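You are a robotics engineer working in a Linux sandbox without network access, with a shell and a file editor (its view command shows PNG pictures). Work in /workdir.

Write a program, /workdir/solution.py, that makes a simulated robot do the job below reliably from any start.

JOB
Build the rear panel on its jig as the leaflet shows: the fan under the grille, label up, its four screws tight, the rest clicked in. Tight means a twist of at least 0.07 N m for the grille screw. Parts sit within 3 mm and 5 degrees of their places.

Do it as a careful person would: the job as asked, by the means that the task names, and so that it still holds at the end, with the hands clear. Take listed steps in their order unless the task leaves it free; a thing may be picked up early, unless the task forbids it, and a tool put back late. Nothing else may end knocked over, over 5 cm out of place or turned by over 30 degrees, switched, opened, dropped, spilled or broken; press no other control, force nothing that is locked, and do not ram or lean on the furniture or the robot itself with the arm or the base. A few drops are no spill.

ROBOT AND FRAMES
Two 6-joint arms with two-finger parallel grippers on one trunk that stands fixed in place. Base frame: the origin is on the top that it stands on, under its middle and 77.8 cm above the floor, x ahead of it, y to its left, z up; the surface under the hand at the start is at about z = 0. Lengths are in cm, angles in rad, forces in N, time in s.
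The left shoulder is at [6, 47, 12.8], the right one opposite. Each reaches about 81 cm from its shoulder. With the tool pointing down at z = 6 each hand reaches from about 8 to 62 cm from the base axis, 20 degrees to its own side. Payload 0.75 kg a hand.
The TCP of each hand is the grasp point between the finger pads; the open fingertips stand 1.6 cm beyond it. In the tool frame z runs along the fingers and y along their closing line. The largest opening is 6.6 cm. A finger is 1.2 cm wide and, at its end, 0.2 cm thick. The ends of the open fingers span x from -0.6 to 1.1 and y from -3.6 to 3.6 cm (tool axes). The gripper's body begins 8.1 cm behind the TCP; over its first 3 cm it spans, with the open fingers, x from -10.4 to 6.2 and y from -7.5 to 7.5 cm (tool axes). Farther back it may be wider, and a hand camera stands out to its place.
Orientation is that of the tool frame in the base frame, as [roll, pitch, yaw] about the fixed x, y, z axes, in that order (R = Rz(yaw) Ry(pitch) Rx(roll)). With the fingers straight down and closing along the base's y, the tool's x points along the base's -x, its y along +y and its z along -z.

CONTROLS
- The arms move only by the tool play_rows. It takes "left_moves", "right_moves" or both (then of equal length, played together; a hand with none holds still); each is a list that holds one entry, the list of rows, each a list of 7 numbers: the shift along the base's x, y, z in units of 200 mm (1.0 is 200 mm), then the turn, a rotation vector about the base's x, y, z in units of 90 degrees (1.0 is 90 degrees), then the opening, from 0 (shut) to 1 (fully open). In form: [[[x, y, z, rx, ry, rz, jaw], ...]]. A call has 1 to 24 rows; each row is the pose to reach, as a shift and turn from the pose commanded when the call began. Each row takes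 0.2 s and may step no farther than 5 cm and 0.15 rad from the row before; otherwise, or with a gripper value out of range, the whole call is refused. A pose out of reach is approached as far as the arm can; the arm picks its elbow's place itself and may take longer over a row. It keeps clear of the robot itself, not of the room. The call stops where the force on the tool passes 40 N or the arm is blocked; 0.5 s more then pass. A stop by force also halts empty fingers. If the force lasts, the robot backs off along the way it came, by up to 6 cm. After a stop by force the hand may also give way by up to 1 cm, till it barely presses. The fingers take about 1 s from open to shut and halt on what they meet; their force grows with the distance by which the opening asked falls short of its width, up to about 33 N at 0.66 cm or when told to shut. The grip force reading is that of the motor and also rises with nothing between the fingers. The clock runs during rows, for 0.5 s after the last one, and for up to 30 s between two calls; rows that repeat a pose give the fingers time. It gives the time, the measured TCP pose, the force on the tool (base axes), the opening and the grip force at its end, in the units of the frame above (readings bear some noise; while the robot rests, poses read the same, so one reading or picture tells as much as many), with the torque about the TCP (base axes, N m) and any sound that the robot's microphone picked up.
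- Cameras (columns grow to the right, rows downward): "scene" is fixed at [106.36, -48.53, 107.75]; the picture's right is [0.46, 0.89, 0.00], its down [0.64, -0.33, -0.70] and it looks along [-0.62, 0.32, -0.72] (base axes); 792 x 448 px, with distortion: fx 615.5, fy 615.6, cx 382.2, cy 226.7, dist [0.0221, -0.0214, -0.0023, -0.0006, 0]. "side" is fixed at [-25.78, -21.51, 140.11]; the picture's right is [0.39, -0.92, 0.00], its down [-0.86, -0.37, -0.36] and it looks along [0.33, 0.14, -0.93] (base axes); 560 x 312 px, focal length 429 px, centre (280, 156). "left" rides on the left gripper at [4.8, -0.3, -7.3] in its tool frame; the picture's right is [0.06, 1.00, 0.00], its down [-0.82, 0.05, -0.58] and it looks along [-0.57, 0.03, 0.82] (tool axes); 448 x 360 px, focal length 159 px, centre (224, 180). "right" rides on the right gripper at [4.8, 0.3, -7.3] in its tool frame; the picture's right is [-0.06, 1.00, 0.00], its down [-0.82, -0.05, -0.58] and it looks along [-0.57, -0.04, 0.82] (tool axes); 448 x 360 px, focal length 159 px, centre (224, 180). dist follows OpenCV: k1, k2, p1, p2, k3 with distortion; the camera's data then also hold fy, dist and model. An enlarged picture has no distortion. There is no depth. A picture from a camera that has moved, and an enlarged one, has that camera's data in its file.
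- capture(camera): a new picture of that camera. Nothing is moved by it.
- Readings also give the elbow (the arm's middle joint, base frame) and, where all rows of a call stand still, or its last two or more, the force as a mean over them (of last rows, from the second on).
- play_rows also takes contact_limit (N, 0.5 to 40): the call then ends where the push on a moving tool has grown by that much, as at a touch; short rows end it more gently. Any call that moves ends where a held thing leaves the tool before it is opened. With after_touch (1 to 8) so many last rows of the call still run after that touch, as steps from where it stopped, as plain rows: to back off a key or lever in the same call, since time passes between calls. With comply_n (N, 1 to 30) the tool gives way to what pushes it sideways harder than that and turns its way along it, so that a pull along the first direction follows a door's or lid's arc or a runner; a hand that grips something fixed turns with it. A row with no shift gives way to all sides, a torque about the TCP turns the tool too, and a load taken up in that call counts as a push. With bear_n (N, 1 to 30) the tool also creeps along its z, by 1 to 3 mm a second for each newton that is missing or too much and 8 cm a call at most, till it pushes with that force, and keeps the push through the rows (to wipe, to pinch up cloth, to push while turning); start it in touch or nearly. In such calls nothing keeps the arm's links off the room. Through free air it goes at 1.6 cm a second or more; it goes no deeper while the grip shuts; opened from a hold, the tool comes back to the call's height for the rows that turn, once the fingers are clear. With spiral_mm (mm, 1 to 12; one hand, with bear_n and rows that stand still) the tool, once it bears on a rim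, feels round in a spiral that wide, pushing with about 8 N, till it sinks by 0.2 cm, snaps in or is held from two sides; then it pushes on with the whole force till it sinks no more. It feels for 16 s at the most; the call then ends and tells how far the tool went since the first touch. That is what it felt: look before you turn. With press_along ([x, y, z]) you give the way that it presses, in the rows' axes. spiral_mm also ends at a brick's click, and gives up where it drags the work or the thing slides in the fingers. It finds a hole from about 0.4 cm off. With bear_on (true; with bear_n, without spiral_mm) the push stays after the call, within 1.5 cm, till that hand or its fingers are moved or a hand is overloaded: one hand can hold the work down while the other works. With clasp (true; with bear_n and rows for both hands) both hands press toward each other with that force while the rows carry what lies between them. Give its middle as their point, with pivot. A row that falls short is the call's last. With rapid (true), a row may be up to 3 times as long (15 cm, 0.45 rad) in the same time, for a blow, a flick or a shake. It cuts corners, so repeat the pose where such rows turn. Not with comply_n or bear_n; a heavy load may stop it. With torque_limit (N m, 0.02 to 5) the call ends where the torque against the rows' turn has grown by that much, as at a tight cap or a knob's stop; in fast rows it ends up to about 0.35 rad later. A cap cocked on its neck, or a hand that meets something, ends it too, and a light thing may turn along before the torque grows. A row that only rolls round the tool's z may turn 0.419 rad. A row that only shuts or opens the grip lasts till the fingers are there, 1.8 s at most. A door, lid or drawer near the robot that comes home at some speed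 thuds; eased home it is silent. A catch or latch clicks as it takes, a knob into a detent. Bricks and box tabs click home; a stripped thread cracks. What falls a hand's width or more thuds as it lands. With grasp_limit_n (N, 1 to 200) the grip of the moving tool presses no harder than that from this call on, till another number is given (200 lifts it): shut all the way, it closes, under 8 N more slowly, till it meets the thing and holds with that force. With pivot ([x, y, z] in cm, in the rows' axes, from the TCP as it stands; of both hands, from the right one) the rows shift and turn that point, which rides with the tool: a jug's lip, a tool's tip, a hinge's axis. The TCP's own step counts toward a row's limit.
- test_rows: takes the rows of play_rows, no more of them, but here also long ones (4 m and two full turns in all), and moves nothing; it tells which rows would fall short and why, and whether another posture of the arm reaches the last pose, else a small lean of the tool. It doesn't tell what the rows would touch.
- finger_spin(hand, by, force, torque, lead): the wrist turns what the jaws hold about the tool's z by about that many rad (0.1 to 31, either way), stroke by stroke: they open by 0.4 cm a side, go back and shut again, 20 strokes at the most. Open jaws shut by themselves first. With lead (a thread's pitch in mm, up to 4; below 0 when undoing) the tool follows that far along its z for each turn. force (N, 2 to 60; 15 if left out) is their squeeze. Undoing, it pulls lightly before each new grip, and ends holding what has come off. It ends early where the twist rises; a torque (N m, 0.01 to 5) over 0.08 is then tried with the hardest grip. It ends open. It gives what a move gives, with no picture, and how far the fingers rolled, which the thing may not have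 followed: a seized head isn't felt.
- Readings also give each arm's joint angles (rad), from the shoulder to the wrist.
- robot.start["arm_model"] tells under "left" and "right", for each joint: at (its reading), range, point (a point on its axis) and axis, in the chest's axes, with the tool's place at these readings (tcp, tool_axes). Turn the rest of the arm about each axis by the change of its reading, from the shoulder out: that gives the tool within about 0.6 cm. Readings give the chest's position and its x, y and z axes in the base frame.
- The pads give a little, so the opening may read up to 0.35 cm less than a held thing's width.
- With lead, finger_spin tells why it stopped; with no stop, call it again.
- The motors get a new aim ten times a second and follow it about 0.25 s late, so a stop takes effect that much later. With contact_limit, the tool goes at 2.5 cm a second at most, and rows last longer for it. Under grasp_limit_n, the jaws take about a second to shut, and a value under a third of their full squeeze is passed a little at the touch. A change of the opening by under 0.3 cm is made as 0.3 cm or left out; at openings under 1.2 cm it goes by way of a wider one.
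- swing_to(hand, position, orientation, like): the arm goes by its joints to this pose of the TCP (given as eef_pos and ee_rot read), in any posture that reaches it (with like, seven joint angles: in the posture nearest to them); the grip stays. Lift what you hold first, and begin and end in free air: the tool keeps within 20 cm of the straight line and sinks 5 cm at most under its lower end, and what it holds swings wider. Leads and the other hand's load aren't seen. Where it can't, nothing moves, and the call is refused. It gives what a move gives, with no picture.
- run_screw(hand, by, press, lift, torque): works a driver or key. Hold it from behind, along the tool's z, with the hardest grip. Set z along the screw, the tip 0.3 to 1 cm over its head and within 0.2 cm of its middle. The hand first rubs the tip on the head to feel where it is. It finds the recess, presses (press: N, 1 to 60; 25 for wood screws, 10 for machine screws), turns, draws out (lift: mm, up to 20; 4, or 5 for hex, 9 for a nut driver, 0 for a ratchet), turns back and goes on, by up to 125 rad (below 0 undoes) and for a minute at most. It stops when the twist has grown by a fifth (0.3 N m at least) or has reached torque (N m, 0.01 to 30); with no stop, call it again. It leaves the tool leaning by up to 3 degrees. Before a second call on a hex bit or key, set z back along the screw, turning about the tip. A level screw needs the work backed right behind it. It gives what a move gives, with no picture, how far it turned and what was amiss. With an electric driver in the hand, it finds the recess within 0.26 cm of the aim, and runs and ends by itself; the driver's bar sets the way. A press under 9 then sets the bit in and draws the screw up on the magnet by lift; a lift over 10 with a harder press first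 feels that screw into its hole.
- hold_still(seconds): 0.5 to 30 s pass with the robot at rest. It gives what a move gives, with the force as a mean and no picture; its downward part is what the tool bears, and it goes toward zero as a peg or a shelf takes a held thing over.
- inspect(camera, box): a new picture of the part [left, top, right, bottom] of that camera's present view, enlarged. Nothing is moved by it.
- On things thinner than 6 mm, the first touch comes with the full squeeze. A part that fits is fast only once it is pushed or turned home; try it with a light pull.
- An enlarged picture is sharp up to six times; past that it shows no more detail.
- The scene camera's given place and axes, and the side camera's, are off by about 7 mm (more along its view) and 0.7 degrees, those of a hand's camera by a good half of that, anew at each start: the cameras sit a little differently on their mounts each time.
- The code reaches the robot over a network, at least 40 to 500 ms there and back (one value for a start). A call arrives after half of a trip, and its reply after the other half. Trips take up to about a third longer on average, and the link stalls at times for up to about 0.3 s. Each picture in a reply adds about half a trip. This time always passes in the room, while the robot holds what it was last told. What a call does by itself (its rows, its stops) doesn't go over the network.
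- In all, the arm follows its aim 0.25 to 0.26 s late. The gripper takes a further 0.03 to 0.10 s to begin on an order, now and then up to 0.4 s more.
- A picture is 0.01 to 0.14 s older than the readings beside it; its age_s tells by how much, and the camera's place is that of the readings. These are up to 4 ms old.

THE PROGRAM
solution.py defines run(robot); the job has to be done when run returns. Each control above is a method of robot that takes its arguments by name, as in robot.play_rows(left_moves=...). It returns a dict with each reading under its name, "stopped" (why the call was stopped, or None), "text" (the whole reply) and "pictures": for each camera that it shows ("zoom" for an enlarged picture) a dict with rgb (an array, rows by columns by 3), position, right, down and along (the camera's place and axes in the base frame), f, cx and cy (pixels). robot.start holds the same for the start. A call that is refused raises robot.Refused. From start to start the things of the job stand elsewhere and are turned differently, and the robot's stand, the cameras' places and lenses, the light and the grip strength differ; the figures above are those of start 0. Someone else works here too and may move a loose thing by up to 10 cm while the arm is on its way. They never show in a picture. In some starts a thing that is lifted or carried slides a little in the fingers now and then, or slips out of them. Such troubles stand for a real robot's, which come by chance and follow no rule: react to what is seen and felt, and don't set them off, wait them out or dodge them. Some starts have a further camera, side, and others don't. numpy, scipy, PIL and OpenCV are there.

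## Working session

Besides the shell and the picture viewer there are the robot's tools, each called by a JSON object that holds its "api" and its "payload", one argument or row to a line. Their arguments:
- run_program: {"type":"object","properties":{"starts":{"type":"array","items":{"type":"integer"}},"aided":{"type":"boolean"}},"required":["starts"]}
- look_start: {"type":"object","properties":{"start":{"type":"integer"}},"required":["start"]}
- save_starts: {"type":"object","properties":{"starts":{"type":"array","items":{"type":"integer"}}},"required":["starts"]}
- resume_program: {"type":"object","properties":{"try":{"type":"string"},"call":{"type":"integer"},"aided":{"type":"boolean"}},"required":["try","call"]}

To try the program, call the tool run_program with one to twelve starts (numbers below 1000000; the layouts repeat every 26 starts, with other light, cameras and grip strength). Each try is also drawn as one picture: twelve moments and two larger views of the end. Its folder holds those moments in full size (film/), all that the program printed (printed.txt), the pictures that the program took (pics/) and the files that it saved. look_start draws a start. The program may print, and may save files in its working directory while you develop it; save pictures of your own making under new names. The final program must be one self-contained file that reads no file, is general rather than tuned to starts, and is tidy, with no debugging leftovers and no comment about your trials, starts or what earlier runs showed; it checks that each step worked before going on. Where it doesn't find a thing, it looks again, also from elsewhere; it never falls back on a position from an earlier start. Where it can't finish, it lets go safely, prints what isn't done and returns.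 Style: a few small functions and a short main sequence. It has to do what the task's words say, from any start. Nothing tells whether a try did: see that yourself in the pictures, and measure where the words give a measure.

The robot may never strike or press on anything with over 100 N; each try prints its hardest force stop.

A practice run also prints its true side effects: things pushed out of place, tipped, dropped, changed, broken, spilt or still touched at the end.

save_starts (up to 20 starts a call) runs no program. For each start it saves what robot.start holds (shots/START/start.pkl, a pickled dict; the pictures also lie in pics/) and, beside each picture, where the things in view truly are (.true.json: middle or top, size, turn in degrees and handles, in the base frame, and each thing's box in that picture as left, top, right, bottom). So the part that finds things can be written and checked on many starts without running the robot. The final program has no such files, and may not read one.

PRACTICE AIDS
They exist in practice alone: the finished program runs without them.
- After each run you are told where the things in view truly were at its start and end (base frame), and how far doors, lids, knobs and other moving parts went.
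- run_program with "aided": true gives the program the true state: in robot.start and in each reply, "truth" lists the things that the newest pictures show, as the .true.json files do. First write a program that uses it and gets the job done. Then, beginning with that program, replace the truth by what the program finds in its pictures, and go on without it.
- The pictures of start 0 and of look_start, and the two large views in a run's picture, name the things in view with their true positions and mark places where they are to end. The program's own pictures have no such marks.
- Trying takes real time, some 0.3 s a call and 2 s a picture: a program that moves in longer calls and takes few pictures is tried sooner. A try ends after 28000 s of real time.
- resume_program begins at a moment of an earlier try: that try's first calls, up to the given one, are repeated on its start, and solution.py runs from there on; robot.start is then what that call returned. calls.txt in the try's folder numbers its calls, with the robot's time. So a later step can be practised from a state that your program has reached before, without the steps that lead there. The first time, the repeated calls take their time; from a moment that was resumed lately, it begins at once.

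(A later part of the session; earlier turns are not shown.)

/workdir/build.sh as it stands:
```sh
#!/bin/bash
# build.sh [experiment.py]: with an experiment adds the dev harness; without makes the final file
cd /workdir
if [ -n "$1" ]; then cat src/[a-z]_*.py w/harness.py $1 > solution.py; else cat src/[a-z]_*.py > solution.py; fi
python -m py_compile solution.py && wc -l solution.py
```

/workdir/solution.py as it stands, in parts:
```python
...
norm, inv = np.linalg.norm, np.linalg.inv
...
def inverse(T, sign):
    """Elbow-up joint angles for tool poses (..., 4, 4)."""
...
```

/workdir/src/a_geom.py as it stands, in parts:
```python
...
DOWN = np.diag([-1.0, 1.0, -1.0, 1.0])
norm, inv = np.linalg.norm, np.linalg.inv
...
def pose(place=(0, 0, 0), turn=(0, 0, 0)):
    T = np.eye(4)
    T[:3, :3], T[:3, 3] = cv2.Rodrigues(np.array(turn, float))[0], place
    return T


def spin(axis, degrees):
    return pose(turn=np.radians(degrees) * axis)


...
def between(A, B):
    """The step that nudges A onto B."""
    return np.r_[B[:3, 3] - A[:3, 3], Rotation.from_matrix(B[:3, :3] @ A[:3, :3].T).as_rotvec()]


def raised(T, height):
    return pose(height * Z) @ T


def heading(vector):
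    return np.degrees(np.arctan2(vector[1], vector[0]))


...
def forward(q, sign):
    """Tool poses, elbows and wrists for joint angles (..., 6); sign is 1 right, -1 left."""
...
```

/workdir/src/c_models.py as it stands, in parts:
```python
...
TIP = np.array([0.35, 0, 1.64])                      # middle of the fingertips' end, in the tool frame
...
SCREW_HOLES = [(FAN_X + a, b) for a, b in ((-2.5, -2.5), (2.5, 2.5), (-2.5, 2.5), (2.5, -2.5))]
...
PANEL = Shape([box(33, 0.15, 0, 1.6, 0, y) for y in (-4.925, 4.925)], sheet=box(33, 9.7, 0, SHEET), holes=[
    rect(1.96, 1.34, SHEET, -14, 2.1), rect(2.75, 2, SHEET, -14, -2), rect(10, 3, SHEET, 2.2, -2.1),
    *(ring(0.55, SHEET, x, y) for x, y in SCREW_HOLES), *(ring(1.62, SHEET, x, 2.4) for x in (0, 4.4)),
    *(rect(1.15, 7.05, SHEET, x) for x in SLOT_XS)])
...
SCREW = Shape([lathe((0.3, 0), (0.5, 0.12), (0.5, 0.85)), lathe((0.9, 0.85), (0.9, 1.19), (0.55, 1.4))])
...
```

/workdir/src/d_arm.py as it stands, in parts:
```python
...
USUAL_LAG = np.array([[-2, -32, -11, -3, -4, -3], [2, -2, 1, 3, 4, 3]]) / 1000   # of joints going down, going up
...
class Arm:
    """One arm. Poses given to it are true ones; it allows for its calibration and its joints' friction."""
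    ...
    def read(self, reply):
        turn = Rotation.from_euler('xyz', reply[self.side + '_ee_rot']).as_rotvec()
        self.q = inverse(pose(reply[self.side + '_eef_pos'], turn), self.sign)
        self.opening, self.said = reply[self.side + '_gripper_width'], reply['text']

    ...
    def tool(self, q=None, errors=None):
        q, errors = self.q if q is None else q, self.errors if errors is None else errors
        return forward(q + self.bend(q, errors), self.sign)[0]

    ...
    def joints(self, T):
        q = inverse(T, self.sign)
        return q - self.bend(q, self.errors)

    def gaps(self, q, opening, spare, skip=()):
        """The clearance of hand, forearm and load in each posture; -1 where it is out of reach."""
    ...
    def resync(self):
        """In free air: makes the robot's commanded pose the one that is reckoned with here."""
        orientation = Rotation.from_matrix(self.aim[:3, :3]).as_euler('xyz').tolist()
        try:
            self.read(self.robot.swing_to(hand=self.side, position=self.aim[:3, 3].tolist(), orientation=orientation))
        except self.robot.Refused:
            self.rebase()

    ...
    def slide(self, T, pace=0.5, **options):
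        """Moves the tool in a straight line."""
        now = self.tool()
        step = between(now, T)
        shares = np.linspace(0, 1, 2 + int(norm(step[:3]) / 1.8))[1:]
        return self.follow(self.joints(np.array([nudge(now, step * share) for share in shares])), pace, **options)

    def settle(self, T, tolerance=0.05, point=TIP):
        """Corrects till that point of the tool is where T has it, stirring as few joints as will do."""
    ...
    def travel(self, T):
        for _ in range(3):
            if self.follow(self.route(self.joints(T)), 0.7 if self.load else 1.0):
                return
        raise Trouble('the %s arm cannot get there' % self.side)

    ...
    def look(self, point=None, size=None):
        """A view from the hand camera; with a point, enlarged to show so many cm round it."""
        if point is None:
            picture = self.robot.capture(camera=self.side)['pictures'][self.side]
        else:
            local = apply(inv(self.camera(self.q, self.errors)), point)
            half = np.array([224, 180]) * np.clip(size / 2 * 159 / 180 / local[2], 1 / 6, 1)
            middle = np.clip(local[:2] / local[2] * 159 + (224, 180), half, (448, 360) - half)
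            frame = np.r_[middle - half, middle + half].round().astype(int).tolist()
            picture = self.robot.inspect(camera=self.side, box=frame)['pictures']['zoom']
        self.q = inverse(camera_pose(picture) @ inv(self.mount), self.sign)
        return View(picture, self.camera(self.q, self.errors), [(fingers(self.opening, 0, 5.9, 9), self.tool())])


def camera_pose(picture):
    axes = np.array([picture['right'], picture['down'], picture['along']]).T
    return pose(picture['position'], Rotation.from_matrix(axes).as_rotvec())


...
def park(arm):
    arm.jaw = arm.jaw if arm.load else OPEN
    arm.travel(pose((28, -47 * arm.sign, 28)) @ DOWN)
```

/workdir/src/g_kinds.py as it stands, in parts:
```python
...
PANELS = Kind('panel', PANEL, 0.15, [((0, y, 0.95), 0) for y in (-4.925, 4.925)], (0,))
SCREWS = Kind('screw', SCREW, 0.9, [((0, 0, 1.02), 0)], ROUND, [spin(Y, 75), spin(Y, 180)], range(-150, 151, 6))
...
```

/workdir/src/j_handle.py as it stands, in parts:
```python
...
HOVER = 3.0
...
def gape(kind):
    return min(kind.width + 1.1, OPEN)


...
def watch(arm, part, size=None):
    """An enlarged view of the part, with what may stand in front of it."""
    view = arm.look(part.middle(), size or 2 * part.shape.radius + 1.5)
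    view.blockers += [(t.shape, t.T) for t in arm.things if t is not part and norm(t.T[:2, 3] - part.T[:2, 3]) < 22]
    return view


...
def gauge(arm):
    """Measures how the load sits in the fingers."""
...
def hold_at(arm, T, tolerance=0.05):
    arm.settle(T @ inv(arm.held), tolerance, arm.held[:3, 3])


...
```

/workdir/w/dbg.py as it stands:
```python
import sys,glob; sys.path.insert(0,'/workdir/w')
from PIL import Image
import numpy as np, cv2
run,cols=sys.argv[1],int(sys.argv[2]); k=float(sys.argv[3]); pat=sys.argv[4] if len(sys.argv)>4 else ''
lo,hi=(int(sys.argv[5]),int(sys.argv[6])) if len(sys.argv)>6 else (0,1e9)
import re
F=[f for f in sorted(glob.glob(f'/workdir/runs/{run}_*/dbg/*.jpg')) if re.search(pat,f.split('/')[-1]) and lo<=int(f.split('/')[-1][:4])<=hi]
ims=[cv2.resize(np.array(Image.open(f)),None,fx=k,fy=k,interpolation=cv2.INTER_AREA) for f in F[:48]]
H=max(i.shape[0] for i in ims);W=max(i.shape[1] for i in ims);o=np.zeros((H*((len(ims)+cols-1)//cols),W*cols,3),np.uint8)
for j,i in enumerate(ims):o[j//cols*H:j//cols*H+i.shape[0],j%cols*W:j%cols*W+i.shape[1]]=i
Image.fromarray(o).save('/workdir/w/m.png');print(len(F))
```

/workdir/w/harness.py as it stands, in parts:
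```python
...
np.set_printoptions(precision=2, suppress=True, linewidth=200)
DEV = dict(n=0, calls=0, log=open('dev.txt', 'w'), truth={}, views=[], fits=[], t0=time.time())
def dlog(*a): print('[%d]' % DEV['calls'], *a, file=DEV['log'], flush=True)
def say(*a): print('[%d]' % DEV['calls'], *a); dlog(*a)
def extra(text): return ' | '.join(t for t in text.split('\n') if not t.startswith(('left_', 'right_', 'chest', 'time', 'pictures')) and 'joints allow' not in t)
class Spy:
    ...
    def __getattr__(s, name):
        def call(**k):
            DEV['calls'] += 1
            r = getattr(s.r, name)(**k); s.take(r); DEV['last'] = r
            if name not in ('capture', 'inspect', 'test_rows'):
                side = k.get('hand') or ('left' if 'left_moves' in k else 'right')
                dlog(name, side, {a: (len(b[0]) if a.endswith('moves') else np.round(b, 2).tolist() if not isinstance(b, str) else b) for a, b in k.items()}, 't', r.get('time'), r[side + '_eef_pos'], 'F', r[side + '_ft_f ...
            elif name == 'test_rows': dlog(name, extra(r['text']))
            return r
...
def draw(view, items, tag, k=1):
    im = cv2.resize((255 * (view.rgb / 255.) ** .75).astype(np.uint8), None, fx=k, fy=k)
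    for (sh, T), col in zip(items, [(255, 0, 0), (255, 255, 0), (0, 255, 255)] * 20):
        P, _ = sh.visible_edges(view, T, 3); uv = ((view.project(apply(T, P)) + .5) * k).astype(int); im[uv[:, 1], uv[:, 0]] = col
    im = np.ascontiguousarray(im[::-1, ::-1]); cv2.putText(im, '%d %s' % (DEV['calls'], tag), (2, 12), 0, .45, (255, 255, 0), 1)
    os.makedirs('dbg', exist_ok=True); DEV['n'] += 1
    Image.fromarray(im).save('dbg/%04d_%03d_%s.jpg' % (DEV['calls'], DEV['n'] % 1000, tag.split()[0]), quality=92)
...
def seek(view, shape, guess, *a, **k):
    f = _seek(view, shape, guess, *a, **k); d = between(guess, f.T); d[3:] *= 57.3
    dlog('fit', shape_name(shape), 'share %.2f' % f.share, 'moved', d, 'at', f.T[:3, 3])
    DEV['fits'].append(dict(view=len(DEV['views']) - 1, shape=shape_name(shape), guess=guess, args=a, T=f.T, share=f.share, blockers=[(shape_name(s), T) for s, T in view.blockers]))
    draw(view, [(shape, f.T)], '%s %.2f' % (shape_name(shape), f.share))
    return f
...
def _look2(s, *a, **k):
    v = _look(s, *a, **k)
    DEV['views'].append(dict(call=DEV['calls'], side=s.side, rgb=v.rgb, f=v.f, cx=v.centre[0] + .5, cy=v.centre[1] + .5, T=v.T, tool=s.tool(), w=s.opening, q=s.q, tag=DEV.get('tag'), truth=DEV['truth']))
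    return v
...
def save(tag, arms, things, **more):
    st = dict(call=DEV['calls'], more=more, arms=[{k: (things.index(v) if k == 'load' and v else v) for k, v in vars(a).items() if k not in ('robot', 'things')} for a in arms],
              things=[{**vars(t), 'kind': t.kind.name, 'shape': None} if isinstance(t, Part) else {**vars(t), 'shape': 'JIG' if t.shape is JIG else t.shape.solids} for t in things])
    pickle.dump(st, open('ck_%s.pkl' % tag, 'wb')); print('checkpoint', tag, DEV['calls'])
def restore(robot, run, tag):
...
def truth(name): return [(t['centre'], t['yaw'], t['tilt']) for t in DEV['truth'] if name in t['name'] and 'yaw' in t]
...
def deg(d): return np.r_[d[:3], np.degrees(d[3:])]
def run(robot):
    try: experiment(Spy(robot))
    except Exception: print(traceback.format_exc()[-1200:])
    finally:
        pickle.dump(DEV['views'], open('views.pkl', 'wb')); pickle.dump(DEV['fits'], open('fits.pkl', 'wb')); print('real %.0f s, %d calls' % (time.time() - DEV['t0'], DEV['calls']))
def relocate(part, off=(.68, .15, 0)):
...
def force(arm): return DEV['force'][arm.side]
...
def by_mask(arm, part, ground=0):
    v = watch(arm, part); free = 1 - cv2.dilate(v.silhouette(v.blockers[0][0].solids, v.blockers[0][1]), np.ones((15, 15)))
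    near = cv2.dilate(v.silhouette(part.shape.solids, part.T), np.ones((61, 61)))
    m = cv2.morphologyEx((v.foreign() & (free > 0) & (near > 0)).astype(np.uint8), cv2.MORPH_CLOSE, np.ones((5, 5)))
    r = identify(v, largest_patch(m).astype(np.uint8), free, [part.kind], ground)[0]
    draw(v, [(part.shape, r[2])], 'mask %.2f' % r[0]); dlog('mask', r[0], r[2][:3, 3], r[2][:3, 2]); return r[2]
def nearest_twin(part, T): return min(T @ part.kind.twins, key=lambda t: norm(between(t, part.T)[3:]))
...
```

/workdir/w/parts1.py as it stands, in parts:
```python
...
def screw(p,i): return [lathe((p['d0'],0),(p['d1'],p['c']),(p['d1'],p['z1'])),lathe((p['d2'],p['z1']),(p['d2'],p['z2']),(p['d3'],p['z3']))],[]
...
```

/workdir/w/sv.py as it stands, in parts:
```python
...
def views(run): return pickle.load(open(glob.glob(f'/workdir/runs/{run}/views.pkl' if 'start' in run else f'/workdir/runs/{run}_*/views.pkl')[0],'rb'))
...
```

View /workdir/w/m.png

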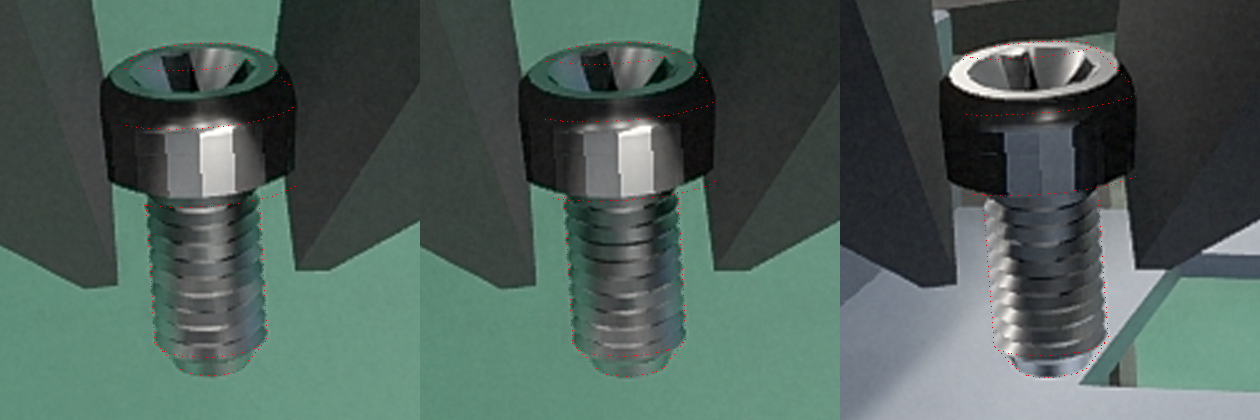

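```bash
cd /workdir && cat > w/t.py <<'E'
exec(open('/workdir/w/sv.py').read())
import re
V=views('035'); L=open('/workdir/runs/035_start0/dev.txt').read().split('\n')
P={int(m[1]):np.array(eval(m[2])) for l in L for m in [re.match(r'\[(\d+)\] play_rows .*? t \S+ (\[.*?\])',l)] if m}
for v in V:
    k=max(c for c in P if c<v['call']); print(v['call'],k,forward(v['q'],1)[0][:3,3]-P[k])
E
python w/t.py; cat runs/035_start0/calls.txt | tail -5 | cut -c1-600; ls runs/035_start0/ runs/035_start0/pics | head -30; cat runs/035_start0/pics/$(ls runs/035_start0/pics | grep json | tail -1)
```

```text
274 273 [ 0.07 -0.05  0.03]
289 288 [ 0.08 -0.04  0.04]
291 290 [ 0.08 -0.05  0.04]
293 292 [ 0.09 -0.04  0.05]
294 292 [ 0.1  -0.03  0.08]
297 296 [0.09 0.09 0.01]
298 296 [ 0.09  0.08 -0.02]
308 307 [ 0.09  0.11 -0.02]
310 309 [0.08 0.13 0.01]
312 311 [ 0.1   0.13 -0.01]
314 313 [ 0.08  0.09 -0.  ]
316 315 [ 0.1   0.1  -0.05]
318 317 [0.09 0.11 0.02]
316 554.9 s inspect
317 556.8 s play_rows
318 557.1 s inspect
319 563.0 s play_rows
320 565.9 s play_rows
runs/035_start0/:
calls.txt
ck_h.pkl
ck_i.pkl
ck_j.pkl
dbg
dev.txt
film
film.png
fits.pkl
pics
printed.txt
solution.py
views.pkl

runs/035_start0/pics:
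322_zoom.json
322_zoom.png
338_zoom.json
338_zoom.png
340_zoom.json
340_zoom.png
342_zoom.json
342_zoom.png
343_zoom.json
343_zoom.png
346_zoom.json
346_zoom.png
347_zoom.json
347_zoom.png
{"position": [27.78, -2.74, 8.3], "right": [-0.9474, -0.3072, 0.09], "down": [0.0742, 0.0626, 0.9953], "along": [-0.3114, 0.9496, -0.0365], "f": 949.4, "cx": 244.9, "cy": 359.2, "age_s": 0.032}
```

```bash
cd /workdir && cat > w/t.py <<'E'
exec(open('/workdir/w/sv.py').read())
np.set_printoptions(precision=3)
class Rb: pass
for s in range(0,26,3):
    r=Rb(); r.start=pickle.load(open(f'/workdir/shots/{s}/start.pkl','rb'))
    o=[]
    for side in ('left','right'):
        a=Arm(r,side,[]); T=pose(r.start[side+'_eef_pos'],Rotation.from_euler('xyz',r.start[side+'_ee_rot']).as_rotvec())
        o+=[a.mount[:3,3],Rotation.from_matrix(a.mount[:3,:3]).as_rotvec(),norm(between(T,a.aim))]
    print(s,*o)
print(r.start.keys())
E
python w/t.py
```

```text
0 [ 4.775 -0.29  -7.229] [-0.491 -0.463  1.46 ] 1.0660712798759586e-14 [ 4.741  0.359 -7.371] [-0.469 -0.499  1.575] 1.0088429189177358e-14
3 [ 4.75  -0.291 -7.248] [-0.489 -0.462  1.46 ] 7.109566311880723e-15 [ 4.75   0.331 -7.363] [-0.468 -0.498  1.574] 7.945167317981068e-15
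6 [ 4.77  -0.276 -7.251] [-0.49  -0.461  1.461] 1.5989006393432476e-14 [ 4.772  0.205 -7.369] [-0.47  -0.497  1.576] 1.3295714975714004e-14
9 [ 4.797 -0.277 -7.278] [-0.49  -0.462  1.459] 9.092703630630549e-17 [ 4.766  0.249 -7.38 ] [-0.468 -0.498  1.573] 1.489161604004234e-14
12 [ 4.769 -0.279 -7.274] [-0.491 -0.458  1.461] 1.7764171855748502e-14 [ 4.696  0.299 -7.4  ] [-0.469 -0.496  1.576] 7.445680529063211e-15
15 [ 4.78  -0.292 -7.228] [-0.49  -0.461  1.46 ] 1.004887717739665e-14 [ 4.757  0.254 -7.367] [-0.469 -0.498  1.575] 7.944110787229934e-15
18 [ 4.766 -0.27  -7.259] [-0.489 -0.461  1.459] 7.105931414493798e-15 [ 4.729  0.208 -7.404] [-0.468 -0.499  1.573] 1.4321724199591583e-14
21 [ 4.781 -0.265 -7.25 ] [-0.489 -0.463  1.46 ] 8.141709076603072e-15 [ 4.777  0.349 -7.379] [-0.466 -0.498  1.574] 5.025471255385716e-15
24 [ 4.765 -0.266 -7.231] [-0.489 -0.465  1.459] 1.4238613998609104e-14 [ 4.839  0.324 -7.409] [-0.469 -0.5    1.575] 1.6287684644083566e-14
dict_keys(['stopped', 'text', 'time', 'left_eef_pos', 'left_ee_rot', 'left_ft_force', 'left_moment', 'left_gripper_width', 'left_grasp_force', 'left_joint angles', 'left_elbow', 'right_eef_pos', 'right_ee_rot', 'right_ft_force', 'right_moment', 'right_gripper_width', 'right_grasp_force', 'right_joint angles', 'right_elbow', 'chest position', 'chest axes', 'pictures', 'arm_model'])
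```

```bash
cd /workdir && python - <<'E'
s=open('src/d_arm.py').read()
s=s.replace("        self.q = inverse(camera_pose(picture) @ inv(self.mount), self.sign)\n","")
open('src/d_arm.py','w').write(s)
s=open('w/harness.py').read()
s=s.replace("q=s.q, tag=","q=s.q, pic=camera_pose(list(DEV['last']['pictures'].values())[0]), tag=")
open('w/harness.py','w').write(s)
E
cat exp/e7.py exp/e8.py; cat runs/023_start0/printed.txt | head -40; sed -n '/^def experiment/,$p' runs/022_start0/solution.py;  sed -n '/^def experiment/,$p' runs/023_start0/solution.py; cat exp/e6.py
```

```text
def experiment(robot):
    arms, things, jig = restore(robot, '019', 'c'); L, R = arms
    of = lambda k: [t for t in things if getattr(t, 'kind', None) is k]
    panel, = of(PANELS); goal = jig.T @ pose((0, 0, PANEL_LEVEL))
    arm, grip, start, target, final = plan(arms, panel, goal); say(arm.side, final, tilt(start @ grip), tilt(target @ grip), grip[:3, 3])
    arm.jaw = gape(PANELS); arm.travel(panel.T @ grip @ pose(-8 * Z)); refit(arm, panel)
    arm.travel(panel.T @ grip @ pose(-3 * Z)); arm.look(); relocate(panel)
    old = arm; arm, grip, start, target, final = plan(arms, panel, goal); say(arm.side, final, tilt(start @ grip), tilt(target @ grip), grip[:3, 3])
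    if old is not arm: park(old)
    pick(arm, panel, grip); say('held', deg(between(inv(grip), arm.held)), arm.opening, truth('panel'))
    r = robot.hold_still(seconds=2); gauge(arm); say(r[arm.side + '_ft_force'], r[arm.side + '_moment'], deg(between(inv(grip), arm.held)), truth('panel'))
    arm.slide(raised(arm.tool(), 5)); gauge(arm); say(deg(between(inv(grip), arm.held)), truth('panel'))
    save('d0', arms, things)
    arm.travel(raised(target, 3) @ inv(arm.held)); gauge(arm); say('held', deg(between(inv(grip), arm.held)), truth('panel'))
    save('d', arms, things)
def experiment(robot):
    arms, things, jig = restore(robot, '022', 'd'); L, R = arms; arm = R
    of = lambda k: [t for t in things if getattr(t, 'kind', None) is k]
    panel, = of(PANELS); target = jig.T @ pose((0, 0, PANEL_LEVEL))
    hold_at(arm, raised(target, 1.6), 0.08); gauge(arm); hold_at(arm, raised(target, 1.4), 0.08); say(deg(between(target, arm.tool() @ arm.held)), truth('panel'))
    arm.slide(target @ inv(arm.held), .15, learn=False); say('down', deg(between(target, arm.tool() @ arm.held)))
    for d in (.3, .6):
        arm.play([arm.joints(raised(target, -d) @ inv(arm.held)) + arm.lag.mean(0)] * 4); say(d, deg(between(target, arm.tool() @ arm.held)), force(arm))
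    let_go(arm); refit(arm, panel); say('panel', deg(between(target, panel.T)), truth('panel'))
    arm.travel(sight(target[:3, 3], 90, 10, 25)); refit(arm, panel); say('panel', deg(between(target, panel.T)), truth('panel'))
    park(arm); save('e', arms, things)
    for s in of(SCREWS): say(s.T[:3, 3], s.T[:3, 2])
[260] [-0.02 -0.02  1.44 -0.04 -0.26  0.02] [([25.9, -2.0, 5.7], -90.0, 1)]
[261] down [-0.09 -0.04  0.24  0.24 -0.25  0.34]
[262] 0.3 [-0.1  -0.03  0.2   0.25 -0.25  0.23] [0.2, 4.0, -1.4]
[263] 0.6 [-0.13 -0.02  0.18  0.37 -0.35  0.12] [-0.4, 1.7, 1.3]
[266] panel [-0.03 -0.04 -0.02  0.21  0.11  0.15] [([25.8, -2.0, 4.3], -90.0, 0)]
[268] panel [ 0.   -0.06  0.02  0.11  0.23 -0.13] [([25.8, -2.0, 4.3], -90.0, 0)]
checkpoint e 269
[269] [33.48 -8.45  1.4 ] [ 0.  0. -1.]
[269] [13.12 -7.28  0.45] [-0.   -0.97  0.26]
[269] [ 36.3  -18.85   0.22] [0.97 0.   0.26]
[269] [ 10.1  -14.19   0.22] [-0.89 -0.38  0.26]
real 26 s, 269 calls
def experiment(robot):
    arms, things, jig = restore(robot, '019', 'c'); L, R = arms
    of = lambda k: [t for t in things if getattr(t, 'kind', None) is k]
    panel, = of(PANELS); goal = jig.T @ pose((0, 0, PANEL_LEVEL))
    arm, grip, start, target, final = plan(arms, panel, goal); say(arm.side, final, tilt(start @ grip), tilt(target @ grip), grip[:3, 3])
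    arm.jaw = gape(PANELS); arm.travel(panel.T @ grip @ pose(-8 * Z)); refit(arm, panel)
    arm.travel(panel.T @ grip @ pose(-3 * Z)); arm.look(); relocate(panel)
    old = arm; arm, grip, start, target, final = plan(arms, panel, goal); say(arm.side, final, tilt(start @ grip), tilt(target @ grip), grip[:3, 3])
    if old is not arm: park(old)
    pick(arm, panel, grip); say('held', deg(between(inv(grip), arm.held)), arm.opening, truth('panel'))
    r = robot.hold_still(seconds=2); gauge(arm); say(r[arm.side + '_ft_force'], r[arm.side + '_moment'], deg(between(inv(grip), arm.held)), truth('panel'))
    arm.slide(raised(arm.tool(), 5)); gauge(arm); say(deg(between(inv(grip), arm.held)), truth('panel'))
    save('d0', arms, things)
    arm.travel(raised(target, 3) @ inv(arm.held)); gauge(arm); say('held', deg(between(inv(grip), arm.held)), truth('panel'))
    save('d', arms, things)
def experiment(robot):
    arms, things, jig = restore(robot, '022', 'd'); L, R = arms; arm = R
    of = lambda k: [t for t in things if getattr(t, 'kind', None) is k]
    panel, = of(PANELS); target = jig.T @ pose((0, 0, PANEL_LEVEL))
    hold_at(arm, raised(target, 1.6), 0.08); gauge(arm); hold_at(arm, raised(target, 1.4), 0.08); say(deg(between(target, arm.tool() @ arm.held)), truth('panel'))
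    arm.slide(target @ inv(arm.held), .15, learn=False); say('down', deg(between(target, arm.tool() @ arm.held)))
    for d in (.3, .6):
        arm.play([arm.joints(raised(target, -d) @ inv(arm.held)) + arm.lag.mean(0)] * 4); say(d, deg(between(target, arm.tool() @ arm.held)), force(arm))
    let_go(arm); refit(arm, panel); say('panel', deg(between(target, panel.T)), truth('panel'))
    arm.travel(sight(target[:3, 3], 90, 10, 25)); refit(arm, panel); say('panel', deg(between(target, panel.T)), truth('panel'))
    park(arm); save('e', arms, things)
    for s in of(SCREWS): say(s.T[:3, 3], s.T[:3, 2])
SPOTS = [(x, y) for y in (52, 32, 12, -8, -28, -44) for x in (4, 22, 40, 56) if min(np.hypot(x - 6, abs(y) - 47), 99) > 12 and not (x > 50 and y < 20)]
def experiment(robot):
    unknown = unknown_things(); things = robot_things() + unknown
    arms = wake(robot, things)
    DEV['tag'] = 'cal'
    jig = calibrate(arms, things)
    say('jig', jig.T[:3, 3], heading(jig.T[:3, 0]))
    for a in arms: dlog(a.side, np.degrees(a.errors[:8]), a.errors[8:11], np.degrees(a.errors[11:]), (a.lag * 1000).round().tolist())
    save('cal', arms, things); T = []; count = {}
    for arm in arms:
        for p in sorted([p for p in SPOTS if p[1] * arm.sign < 0], key=lambda p: -arm.sign * heading(np.subtract(p, (-10, -30 * arm.sign)))):
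            DEV['tag'] = 'survey'
            opts = list(product(range(0, 360, 30), (0, 15, 30, 45)))
            v = view_from(arm, [sight((*p, 0), b, s, 32) for b, s in opts], None, costs=np.array(opts)[:, 1] / 10)
            if v is None: say('no view', p); continue
            DEV['tag'] = 'zoom'
            for t in list(DEV['truth']):
                if t['name'] not in NAMES or 'yaw' not in t: continue
                c = np.array(t['centre']); key = str(c)
                if v.sees(c[None])[0] and norm(c - v.T[:3, 3]) < 42 and count.get(key, 0) < 2 and 'panel' not in t['name']:
                    count[key] = count.get(key, 0) + 1; arm.look(c, max(t['size']) * 1.2 + 3); DEV['views'][-1]['about'] = t
        park(arm)
    save('end', arms, things)
```

```bash
cd /workdir && cat > exp/e9.py <<'E'
def fix_mount(arm):
    arm.look(); d = inv(forward(arm.q, arm.sign)[0]) @ DEV['views'][-1]['pic'] @ inv(arm.mount); say(arm.side, 'delta', d[:3, 3]); DEV['d' + arm.side] = d
_read = Arm.read
def _read2(s, r):
    _read(s, r); s.q = inverse(forward(s.q, s.sign)[0] @ DEV.get('d' + s.side, np.eye(4)), s.sign)
Arm.read = _read2
def experiment(robot):
    arms, things, jig = restore(robot, '023', 'e'); L, R = arms
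    for a in arms: a.lag = USUAL_LAG; a.resync(); fix_mount(a)
    of = lambda k: [t for t in things if getattr(t, 'kind', None) is k]
    panel, = of(PANELS); screw = of(SCREWS)[1]; arm = R
    screw.T = pose((13.23, -8.76, 0.21)) @ spin(Z, heading((.1, .96))) @ spin(Y, 75)
    grip = pose((0, 0, 1.02)) @ spin(Y, -38) @ DOWN @ pose((0, 0, .3) - TIP)
    arm.jaw = gape(SCREWS); arm.travel(screw.T @ grip @ pose(-HOVER * Z)); screw.T = nearest_twin(screw, by_mask(arm, screw))
    arm.settle(screw.T @ grip @ pose(-1.2 * Z), .1)
    arm.slide(screw.T @ grip, .2, learn=False); say(deg(between(screw.T @ grip @ pose(TIP), arm.tool() @ pose(TIP))))
    arm.settle(screw.T @ grip, .08)
    arm.grip(0); arm.load, arm.held = screw, inv(arm.tool()) @ screw.T
    arm.slide(raised(arm.tool(), 3)); h = arm.held
    gauge(arm); gauge(arm); say(deg(between(h, arm.held)), arm.opening)
    goal = panel.T @ pose((*SCREW_HOLES[0], 0))
    tools = goal @ screw.kind.twins @ inv(arm.held); q = arm.joints(tools); g = arm.gaps(q, 1.5, .3, [screw])
    ok = np.flatnonzero((g > .03) & (q[:, 4] > .55)); best = ok[np.argmax(q[ok, 2])]; target = goal @ screw.kind.twins[best]; say(tools[best][:3, 2], q[best])
    arm.travel(raised(target, 1.5) @ inv(arm.held)); gauge(arm)
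    v = arm.look(target[:3, 3] + Z * .5, 7); v.blockers.append((SCREW, screw.T)); f = seek(v, PANEL, panel.T, (.1, .1, .03, .005, .005, .005), pose(target[:3, 3]))
    target = f.T @ inv(panel.T) @ target; say('local', deg(between(goal, f.T @ inv(panel.T) @ goal)))
    hold_at(arm, raised(target, .4), .04); say(deg(between(target, arm.tool() @ arm.held))); screw.T = arm.tool() @ arm.held
    draw(watch(arm, screw, 4), [(SCREW, screw.T), (PANEL, f.T)], 'over')
    save('h', arms, things, target=target, d=(DEV['dleft'], DEV['dright']))
    for d in (0.05, -0.25, -0.6):
        arm.slide(raised(target, d) @ inv(arm.held), .1, learn=False); say(d, deg(between(target, arm.tool() @ arm.held)), force(arm)); screw.T = arm.tool() @ arm.held
        draw(watch(arm, screw, 4), [(SCREW, screw.T), (PANEL, f.T)], 'in')
    save('i', arms, things, target=target, d=(DEV['dleft'], DEV['dright']))
    arm.grip(1.5); draw(watch(arm, screw, 4), [(SCREW, screw.T), (PANEL, f.T)], 'open'); arm.load = None
    arm.slide(arm.tool() @ pose(-HOVER * Z)); draw(watch(arm, screw, 4), [(SCREW, screw.T), (PANEL, f.T)], 'away'); say(truth('screw'))
    park(arm); save('j', arms, things, target=target, d=(DEV['dleft'], DEV['dright']))
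E
./build.sh exp/e9.py
```

```text
1064 solution.py
```

{"api": "resume_program", "payload": {
  "try": "023_start0",
  "call": 269,
  "aided": true
}}

```text
start 0: the program ran to its end; ended at 564 s after 50 calls; force stops 0; side effects: none; picture: runs/036_start0/film.png
truly, at the start (base frame, cm): exhaust fan middle [15.1, -4.4, 1.3], turned -85.0 degrees; rear panel middle [40.4, 1.8, 0.8], turned -90.0 degrees; grille screw middle [32.8, -8.6, 0.7], turned 41.0 degrees; grille screw middle [26.7, -5.8, 1.4], turned -34.0 degrees; grille screw middle [36.3, -19.0, 0.4], turned 0.0 degrees; power inlet middle [33.5, 45.3, 1.3], turned 176.0 degrees; snap-in rocker middle [25.5, 34.8, 0.8], turned -49.0 degrees; port blank middle [33.0, 25.5, 0.9], turned -155.0 degrees; grommet middle [22.8, -46.9, 0.7], turned 113.0 degrees; grommet middle [14.6, -30.0, 0.7], turned 161.0 degrees; slot blank middle [49.0, 23.5, 0.9], turned -67.0 degrees; slot blank middle [40.6, 37.5, 0.9], turned 177.0 degrees; slot blank middle [21.9, 27.4, 0.9], turned -115.0 degrees; slot blank middle [17.6, 15.4, 0.9], turned -177.0 degrees; cross screwdriver middle [34.5, -28.6, 10.1], turned -90.0 degrees; rear panel leaflet middle [59.3, -2.6, 13.3], turned -89.0 degrees
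truly, at the end (base frame, cm): exhaust fan middle [25.8, 6.0, 2.3], turned -90.0 degrees; rear panel middle [25.8, -2.0, 4.3], turned -90.0 degrees; grille screw middle [23.3, 8.5, 3.8], turned -57.0 degrees; grille screw middle [36.3, -19.0, 0.4], turned -42.0 degrees; power inlet middle [33.5, 45.3, 1.3], turned 176.0 degrees; snap-in rocker middle [25.5, 34.8, 0.8], turned -49.0 degrees; port blank middle [33.0, 25.5, 0.9], turned -155.0 degrees; grommet middle [22.8, -46.9, 0.7], turned 113.0 degrees; grommet middle [14.6, -30.0, 0.7], turned 161.0 degrees; slot blank middle [49.0, 23.5, 0.9], turned -67.0 degrees; slot blank middle [40.6, 37.5, 0.9], turned 177.0 degrees; slot blank middle [21.9, 27.4, 0.9], turned -115.0 degrees; slot blank middle [17.6, 15.4, 0.9], turned -177.0 degrees; electric cross screwdriver middle [34.4, -37.3, 15.9], turned -90.0 degrees; way bar (green end pushed in: it drives in; red: o middle [33.9, -37.3, 10.8], slid to 0.5 (shut -0.5, open 0.5); cross screwdriver middle [34.5, -28.6, 10.1], turned -90.0 degrees
truly, parts that move: way bar (green end pushed in: it drives in; red: o slides from -5 (shut) to 5 (open) mm: 5 at the start, 5 to 5 on the way, 5 at the end; exhaust fan rotor turns from 0 (shut) to 360 (open) degrees: -0 at the start, -0.2 to -0 on the way, -0.2 at the end
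[271] left delta [-0.02  0.02 -0.01]
[273] right delta [ 0.01 -0.02  0.03]
[281] [0.07 0.17 0.14 0.48 0.02 0.05]
[293] [-0.11  0.21  0.14 -1.01  7.5  -0.61] 0.78
[293] [-0.24  0.68 -0.7 ] [ 1.05  0.56  1.54  0.99  0.74 -1.53]
[297] local [-0.1  -0.   -0.04  0.15  0.16  0.09]
[306] [ 0.02 -0.    0.45 -0.06 -0.02 -0.12]
checkpoint h 307
[308] 0.05 [-0.04 -0.04  0.13  0.06  0.1  -0.09] [1.1, -1.3, 3.3]
[310] -0.25 [-0.02  0.12 -0.08  0.12  0.28 -0.09] [-5.0, -7.0, 2.0]
[312] -0.6 [-0.06  0.22 -0.35  0.41  0.17  0.06] [0.9, 2.5, 6.6]
checkpoint i 313
[317] [([23.3, 8.5, 3.8], -57.0, 0), ([36.3, -19.0, 0.4], -42.0, 75), ([34.5, -28.6, 10.1], -90.0, 1)]
checkpoint j 319
real 28 s, 319 calls
```

```bash
cd /workdir && python w/dbg.py 036 4 0.7
```

```text
11
```

View /workdir/w/m.png

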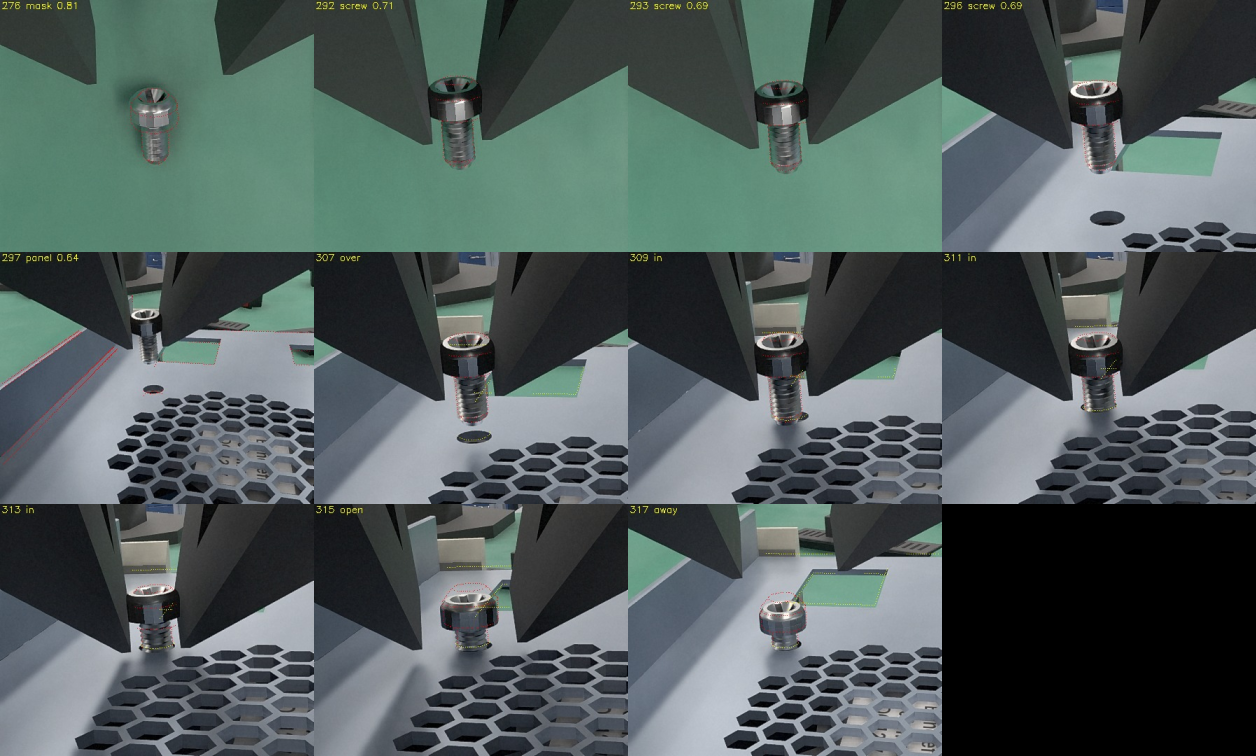

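```bash
cd /workdir && cat > w/t.py <<'E'
exec(open('/workdir/w/sv.py').read())
V=views('036'); st=pickle.load(open('/workdir/runs/036_start0/ck_j.pkl','rb')); M=st['arms'][1]['mount']
np.set_printoptions(precision=3)
for v in V[1:]:
    T=forward(v['q'],1)[0]; P=v['pic']@inv(M); d=between(T,P); print(v['call'],d[:3],(d[3:]*1000).round(1),'tool',T[:3,:3].T@d[:3],'dq',((inverse(P,1)-v['q'])*1000).round(1),T[:3,3].round(1))
E
python w/t.py
```

```text
273 [-0.013 -0.014 -0.026] [3.2 1.5 0.9] tool [ 0.012 -0.015  0.026] dq [-3.6  0.4  0.7  3.1  0.6 -3.9] [ 27.  -46.7  27.7]
276 [0.043 0.006 0.063] [-0.8 -3.3  2.2] tool [ 0.032 -0.04  -0.057] dq [ 0.7 -0.1 -1.9 -3.8  2.2 -0.4] [13.5 -5.7  4.3]
292 [0.07  0.006 0.047] [ 0.1 -2.8  1.3] tool [ 0.02  -0.067 -0.047] dq [-0.2 -0.4 -1.1 -3.2  0.9 -0.5] [13.1 -7.4  4.8]
293 [0.071 0.024 0.086] [ 1.  -2.9  1.3] tool [ 0.031 -0.065 -0.089] dq [-0.1 -1.  -1.9 -3.2  1.3 -0.5] [13.1 -7.4  4.8]
296 [ 0.065  0.079 -0.019] [ 0.8 -2.  -2. ] tool [-0.024 -0.09   0.048] dq [ 0.4  1.9 -2.7 -0.9 -2.8  1.2] [23.9  7.1  7.2]
297 [ 0.067  0.069 -0.043] [ 0.3 -1.8 -2.3] tool [ 0.001 -0.088  0.057] dq [ 0.3  2.1 -2.4 -1.  -2.9  1.4] [23.9  7.1  7.2]
307 [0.066 0.067 0.026] [ 0.7 -1.  -1.8] tool [-0.05  -0.083  0.009] dq [-0.   1.2 -3.  -1.2 -1.2  2.3] [24.1  7.1  6.6]
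309 [0.052 0.071 0.01 ] [ 0.6 -1.2 -2.2] tool [-0.044 -0.073  0.026] dq [ 0.4  1.2 -2.5 -1.  -2.1  2.3] [24.   7.   6.3]
311 [ 0.061  0.071 -0.034] [-0.6 -2.1 -2.4] tool [-0.01  -0.083  0.054] dq [ 0.7  1.9 -2.9 -2.7 -2.9  3.5] [24.   7.2  6.1]
313 [0.069 0.086 0.041] [ 2.  -1.5 -1.8] tool [-0.073 -0.092  0.011] dq [ 0.1  1.2 -3.   0.3 -1.8  0.6] [24.   7.3  5.8]
315 [0.047 0.072 0.055] [ 0.6 -1.4 -0.8] tool [-0.078 -0.066 -0.001] dq [ 0.3  0.8 -3.5 -2.3 -0.4  3. ] [24.   7.3  5.9]
317 [0.056 0.046 0.009] [ 1.3 -2.2 -3.2] tool [-0.026 -0.068  0.009] dq [ 0.4 -0.1  0.1  0.7 -4.4  0.1] [24.8  5.2  8. ]
```

```bash
cd /workdir && python - <<'E'
s=open('w/harness.py').read()
s=s.replace("            if name not in ('capture', 'inspect', 'test_rows'):\n","            if name not in ('capture', 'inspect', 'test_rows'):\n                DEV['replies'].append(dict({k: v for k, v in r.items() if k not in ('pictures', 'text', 'truth')}, call=DEV['calls']))\n")
s=s.replace("fits=[], t0","fits=[], replies=[], t0").replace("pickle.dump(DEV['fits'],","pickle.dump(DEV['replies'], open('replies.pkl', 'wb')); pickle.dump(DEV['fits'],")
s+='''
def said(r): return extra(r['text'])
def of(things, k): return [t for t in things if getattr(t, 'kind', None) is k]
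'''
open('w/harness.py','w').write(s)
E
cat > exp/e13.py <<'E'
def experiment(robot):
    arms, things, jig = restore(robot, '036', 'j'); L, R = arms
    panel, = of(things, PANELS); screw = of(things, SCREWS)[1]; arm = L
    screw.T = panel.T @ pose((*SCREW_HOLES[0], -.4))
    grip = pose((0, 0, .85)) @ DOWN @ pose(-TIP * (0, 0, 1))
    tools = screw.T @ SCREWS.twins @ grip; q = arm.joints(tools); g = arm.gaps(q, 1.8, .3, [screw])
    for a, b in zip(q, g): dlog(a, b)
    ok = np.flatnonzero(g > .03); best = ok[np.argmin(abs(q[ok, 5]))]; screw.T = screw.T @ SCREWS.twins[best]; say(q[best])
    arm.jaw = 2; arm.travel(raised(screw.T @ grip, 2.5))
    v = watch(arm, screw, 6); f = seek(v, PANEL, panel.T, (.15, .15, .05, .005, .005, .005), pose(screw.T[:3, 3]))
    screw.T = f.T @ inv(panel.T) @ screw.T; say(deg(between(panel.T, f.T)))
    draw(watch(arm, screw, 3), [(SCREW, screw.T)], 'above')
    arm.settle(raised(screw.T @ grip, 1), .05); arm.slide(screw.T @ grip, .2, learn=False); arm.settle(screw.T @ grip)
    say(deg(between(screw.T @ grip, arm.tool()))); draw(watch(arm, screw, 3), [(SCREW, screw.T)], 'down')
    save('k', arms, things)
    for k in range(4):
        r = robot.finger_spin(hand='left', by=6.3, lead=0.8, torque=0.1); arm.read(r); say(said(r), r['time'], deg(between(screw.T @ grip, arm.tool())), arm.opening, r['left_moment'])
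        draw(watch(arm, screw, 3), [(SCREW, screw.T)], 'spun'); say(truth('grille')[0])
E
./build.sh exp/e13.py
```

```text
1050 solution.py
```

{"api": "resume_program", "payload": {
  "try": "036_start0",
  "call": 319,
  "aided": true
}}

```text
start 0: the program ran to its end; ended at 705 s after 22 calls; force stops 0; side effects: none; picture: runs/037_start0/film.png
truly, at the start (base frame, cm): exhaust fan middle [15.1, -4.4, 1.3], turned -85.0 degrees; rear panel middle [40.4, 1.8, 0.8], turned -90.0 degrees; grille screw middle [32.8, -8.6, 0.7], turned 41.0 degrees; grille screw middle [26.7, -5.8, 1.4], turned -34.0 degrees; grille screw middle [36.3, -19.0, 0.4], turned 0.0 degrees; power inlet middle [33.5, 45.3, 1.3], turned 176.0 degrees; snap-in rocker middle [25.5, 34.8, 0.8], turned -49.0 degrees; port blank middle [33.0, 25.5, 0.9], turned -155.0 degrees; grommet middle [22.8, -46.9, 0.7], turned 113.0 degrees; grommet middle [14.6, -30.0, 0.7], turned 161.0 degrees; slot blank middle [49.0, 23.5, 0.9], turned -67.0 degrees; slot blank middle [40.6, 37.5, 0.9], turned 177.0 degrees; slot blank middle [21.9, 27.4, 0.9], turned -115.0 degrees; slot blank middle [17.6, 15.4, 0.9], turned -177.0 degrees; cross screwdriver middle [34.5, -28.6, 10.1], turned -90.0 degrees; rear panel leaflet middle [59.3, -2.6, 13.3], turned -89.0 degrees
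truly, at the end (base frame, cm): exhaust fan middle [25.8, 6.0, 2.3], turned -90.0 degrees; rear panel middle [25.8, -2.0, 4.3], turned -90.0 degrees; grille screw middle [23.3, 8.5, 3.5], turned -90.0 degrees; grille screw middle [36.3, -19.0, 0.4], turned -42.0 degrees; power inlet middle [33.5, 45.3, 1.3], turned 176.0 degrees; snap-in rocker middle [25.5, 34.8, 0.8], turned -49.0 degrees; port blank middle [33.0, 25.5, 0.9], turned -155.0 degrees; grommet middle [22.8, -46.9, 0.7], turned 113.0 degrees; grommet middle [14.6, -30.0, 0.7], turned 161.0 degrees; slot blank middle [49.0, 23.5, 0.9], turned -67.0 degrees; slot blank middle [40.6, 37.5, 0.9], turned 177.0 degrees; slot blank middle [21.9, 27.4, 0.9], turned -115.0 degrees; slot blank middle [17.6, 15.4, 0.9], turned -177.0 degrees; exhaust fan rotor middle [25.8, 6.0, 2.2], turned to -0.5 degrees (shut 0.0, open 360.0); electric cross screwdriver middle [34.4, -37.3, 15.9], turned -90.0 degrees; way bar (green end pushed in: it drives in; red: o middle [33.9, -37.3, 10.8], slid to 0.5 (shut -0.5, open 0.5)
truly, parts that move: exhaust fan rotor turns from 0 (shut) to 360 (open) degrees: -0 at the start, -0.5 to -0 on the way, -0.5 at the end; way bar (green end pushed in: it drives in; red: o slides from -5 (shut) to 5 (open) mm: 5 at the start, 5 to 5 on the way, 5 at the end
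[319] [ 1.13  0.34  1.69  0.02  1.15 -0.06]
[321] [ 0.02  0.05  0.    0.02 -0.04 -0.03]
[332] [-0.01 -0.01 -0.04 -0.53 -0.35 -0.07]
checkpoint k 333
[334] fingers rolled: 6.301 | strokes: 4 613.3 [ -0.04   0.06  -0.21  -0.64  -0.65 -48.39] 1.5 [0.18, 0.0, 0.0]
[335] ([32.8, -8.6, 0.7], 41.0, 180)
[336] fingers rolled: 6.301 | strokes: 4 641.0 [ -0.05  -0.07  -0.28  -0.84  -0.94 -48.28] 1.48 [0.24, 0.09, 0.02]
[337] ([32.8, -8.6, 0.7], 41.0, 180)
[338] fingers rolled: 6.301 | strokes: 5 678.5 [  -0.05   -0.03   -0.35   -0.46   -1.1  -113.21] 1.48 [0.24, 0.09, -0.02]
[339] ([32.8, -8.6, 0.7], 41.0, 180)
[340] fingers rolled: 6.301 | strokes: 3 704.8 [  -0.08   -0.04   -0.35   -0.63   -1.09 -112.34] 1.5 [0.26, 0.09, -0.01]
[341] ([32.8, -8.6, 0.7], 41.0, 180)
real 92 s, 341 calls
```

```bash
cd /workdir && python w/dbg.py 037 4 0.7; python - <<'E'
import pickle
for v in pickle.load(open('/workdir/runs/037_start0/views.pkl','rb')): print(v['call'],[(t['centre'],t['yaw']) for t in v['truth'] if 'grille' in t['name'] and t['centre'][2]>3])
R=pickle.load(open('/workdir/runs/037_start0/replies.pkl','rb')); print(R[-1])
E
grep finger_spin runs/037_start0/dev.txt
```

```text
7
321 [([23.3, 8.5, 3.8], -57.0)]
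322 [([23.3, 8.5, 3.8], -57.0)]
333 [([23.3, 8.5, 3.8], -57.0)]
335 [([23.3, 8.5, 3.7], -56.0)]
337 [([23.3, 8.5, 3.6], -54.0)]
339 [([23.3, 8.5, 3.6], -92.0)]
341 [([23.3, 8.5, 3.5], -90.0)]
{'stopped': None, 'time': 704.8, 'left_eef_pos': [23.49, 9.16, 5.39], 'left_ee_rot': [-3.131, 0.023, 0.001], 'left_ft_force': [2.6, -6.2, 3.5], 'left_mean force': [3.19, -5.69, 3.11], 'left_moment': [0.26, 0.09, -0.01], 'left_gripper_width': 1.5, 'left_grasp_force': 0.0, 'left_joint angles': [1.131, 0.333, 0.0, 1.717, 0.017, 1.11, -2.018], 'left_elbow': [12.59, 33.01, 39.2], 'right_eef_pos': [26.36, -46.74, 28.62], 'right_ee_rot': [3.122, 0.012, -3.128], 'right_ft_force': [-0.1, 0.0, -0.1], 'right_mean force': [-0.23, 0.07, -0.11], 'right_moment': [-0.02, 0.03, -0.02], 'right_gripper_width': 6.59, 'right_grasp_force': 0.1, 'right_joint angles': [-0.005, -0.499, 0.0, 1.847, 0.019, 1.782, -0.016], 'right_elbow': [-3.11, -46.9, 42.0], 'chest position': [0.02, 0.01, 12.8], 'chest axes': [[1.0, 0.0, 0.0], [0.0, 1.0, 0.0], [0.0, 0.0, 1.0]], 'fingers rolled': 6.301, 'strokes': 3, 'call': 340}
[334] finger_spin left {'hand': 'left', 'by': 6.3, 'lead': 0.8, 'torque': 0.1} t 613.3 [23.53, 9.26, 5.53] F [0.6, -1.2, 1.1] w 1.5 0.1  fingers rolled: 6.301 | strokes: 4
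[336] finger_spin left {'hand': 'left', 'by': 6.3, 'lead': 0.8, 'torque': 0.1} t 641.0 [23.53, 9.13, 5.46] F [0.3, 1.3, 0.9] w 1.48 0.1  fingers rolled: 6.301 | strokes: 4
[338] finger_spin left {'hand': 'left', 'by': 6.3, 'lead': 0.8, 'torque': 0.1} t 678.5 [23.53, 9.17, 5.39] F [1.4, -3.5, 2.0] w 1.48 0.1  fingers rolled: 6.301 | strokes: 5
[340] finger_spin left {'hand': 'left', 'by': 6.3, 'lead': 0.8, 'torque': 0.1} t 704.8 [23.49, 9.16, 5.39] F [2.6, -6.2, 3.5] w 1.5 0.0  fingers rolled: 6.301 | strokes: 3
```

View /workdir/w/m.png

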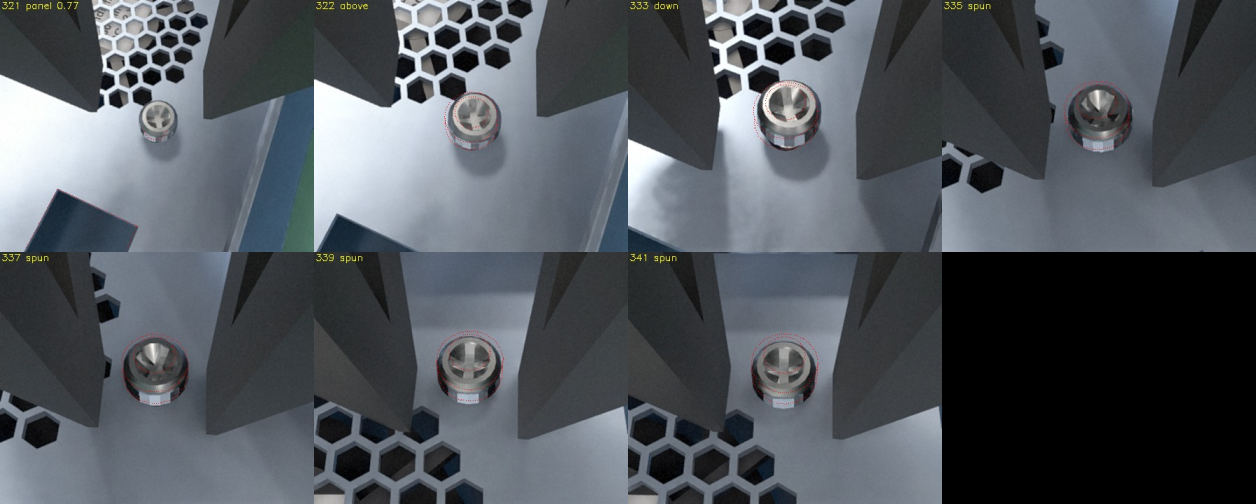

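```bash
cd /workdir && cat > exp/e14.py <<'E'
def experiment(robot):
    arms, things, jig = restore(robot, '037', 'k'); L, R = arms
    panel, = of(things, PANELS); screw = of(things, SCREWS)[1]; arm = L
    for k in range(3):
        r = robot.finger_spin(hand='left', by=6.3, lead=0.8, torque=0.1); arm.read(r); say(said(r), r['time'], deg(between(screw.T, arm.tool() @ pose(TIP * Z)))[:3], arm.opening, r['left_moment'])
        draw(watch(arm, screw, 3), [(SCREW, screw.T)], 'spun'); say([t for t in truth('grille') if t[0][2] > 3])
E
./build.sh exp/e14.py
```

```text
1038 solution.py
```

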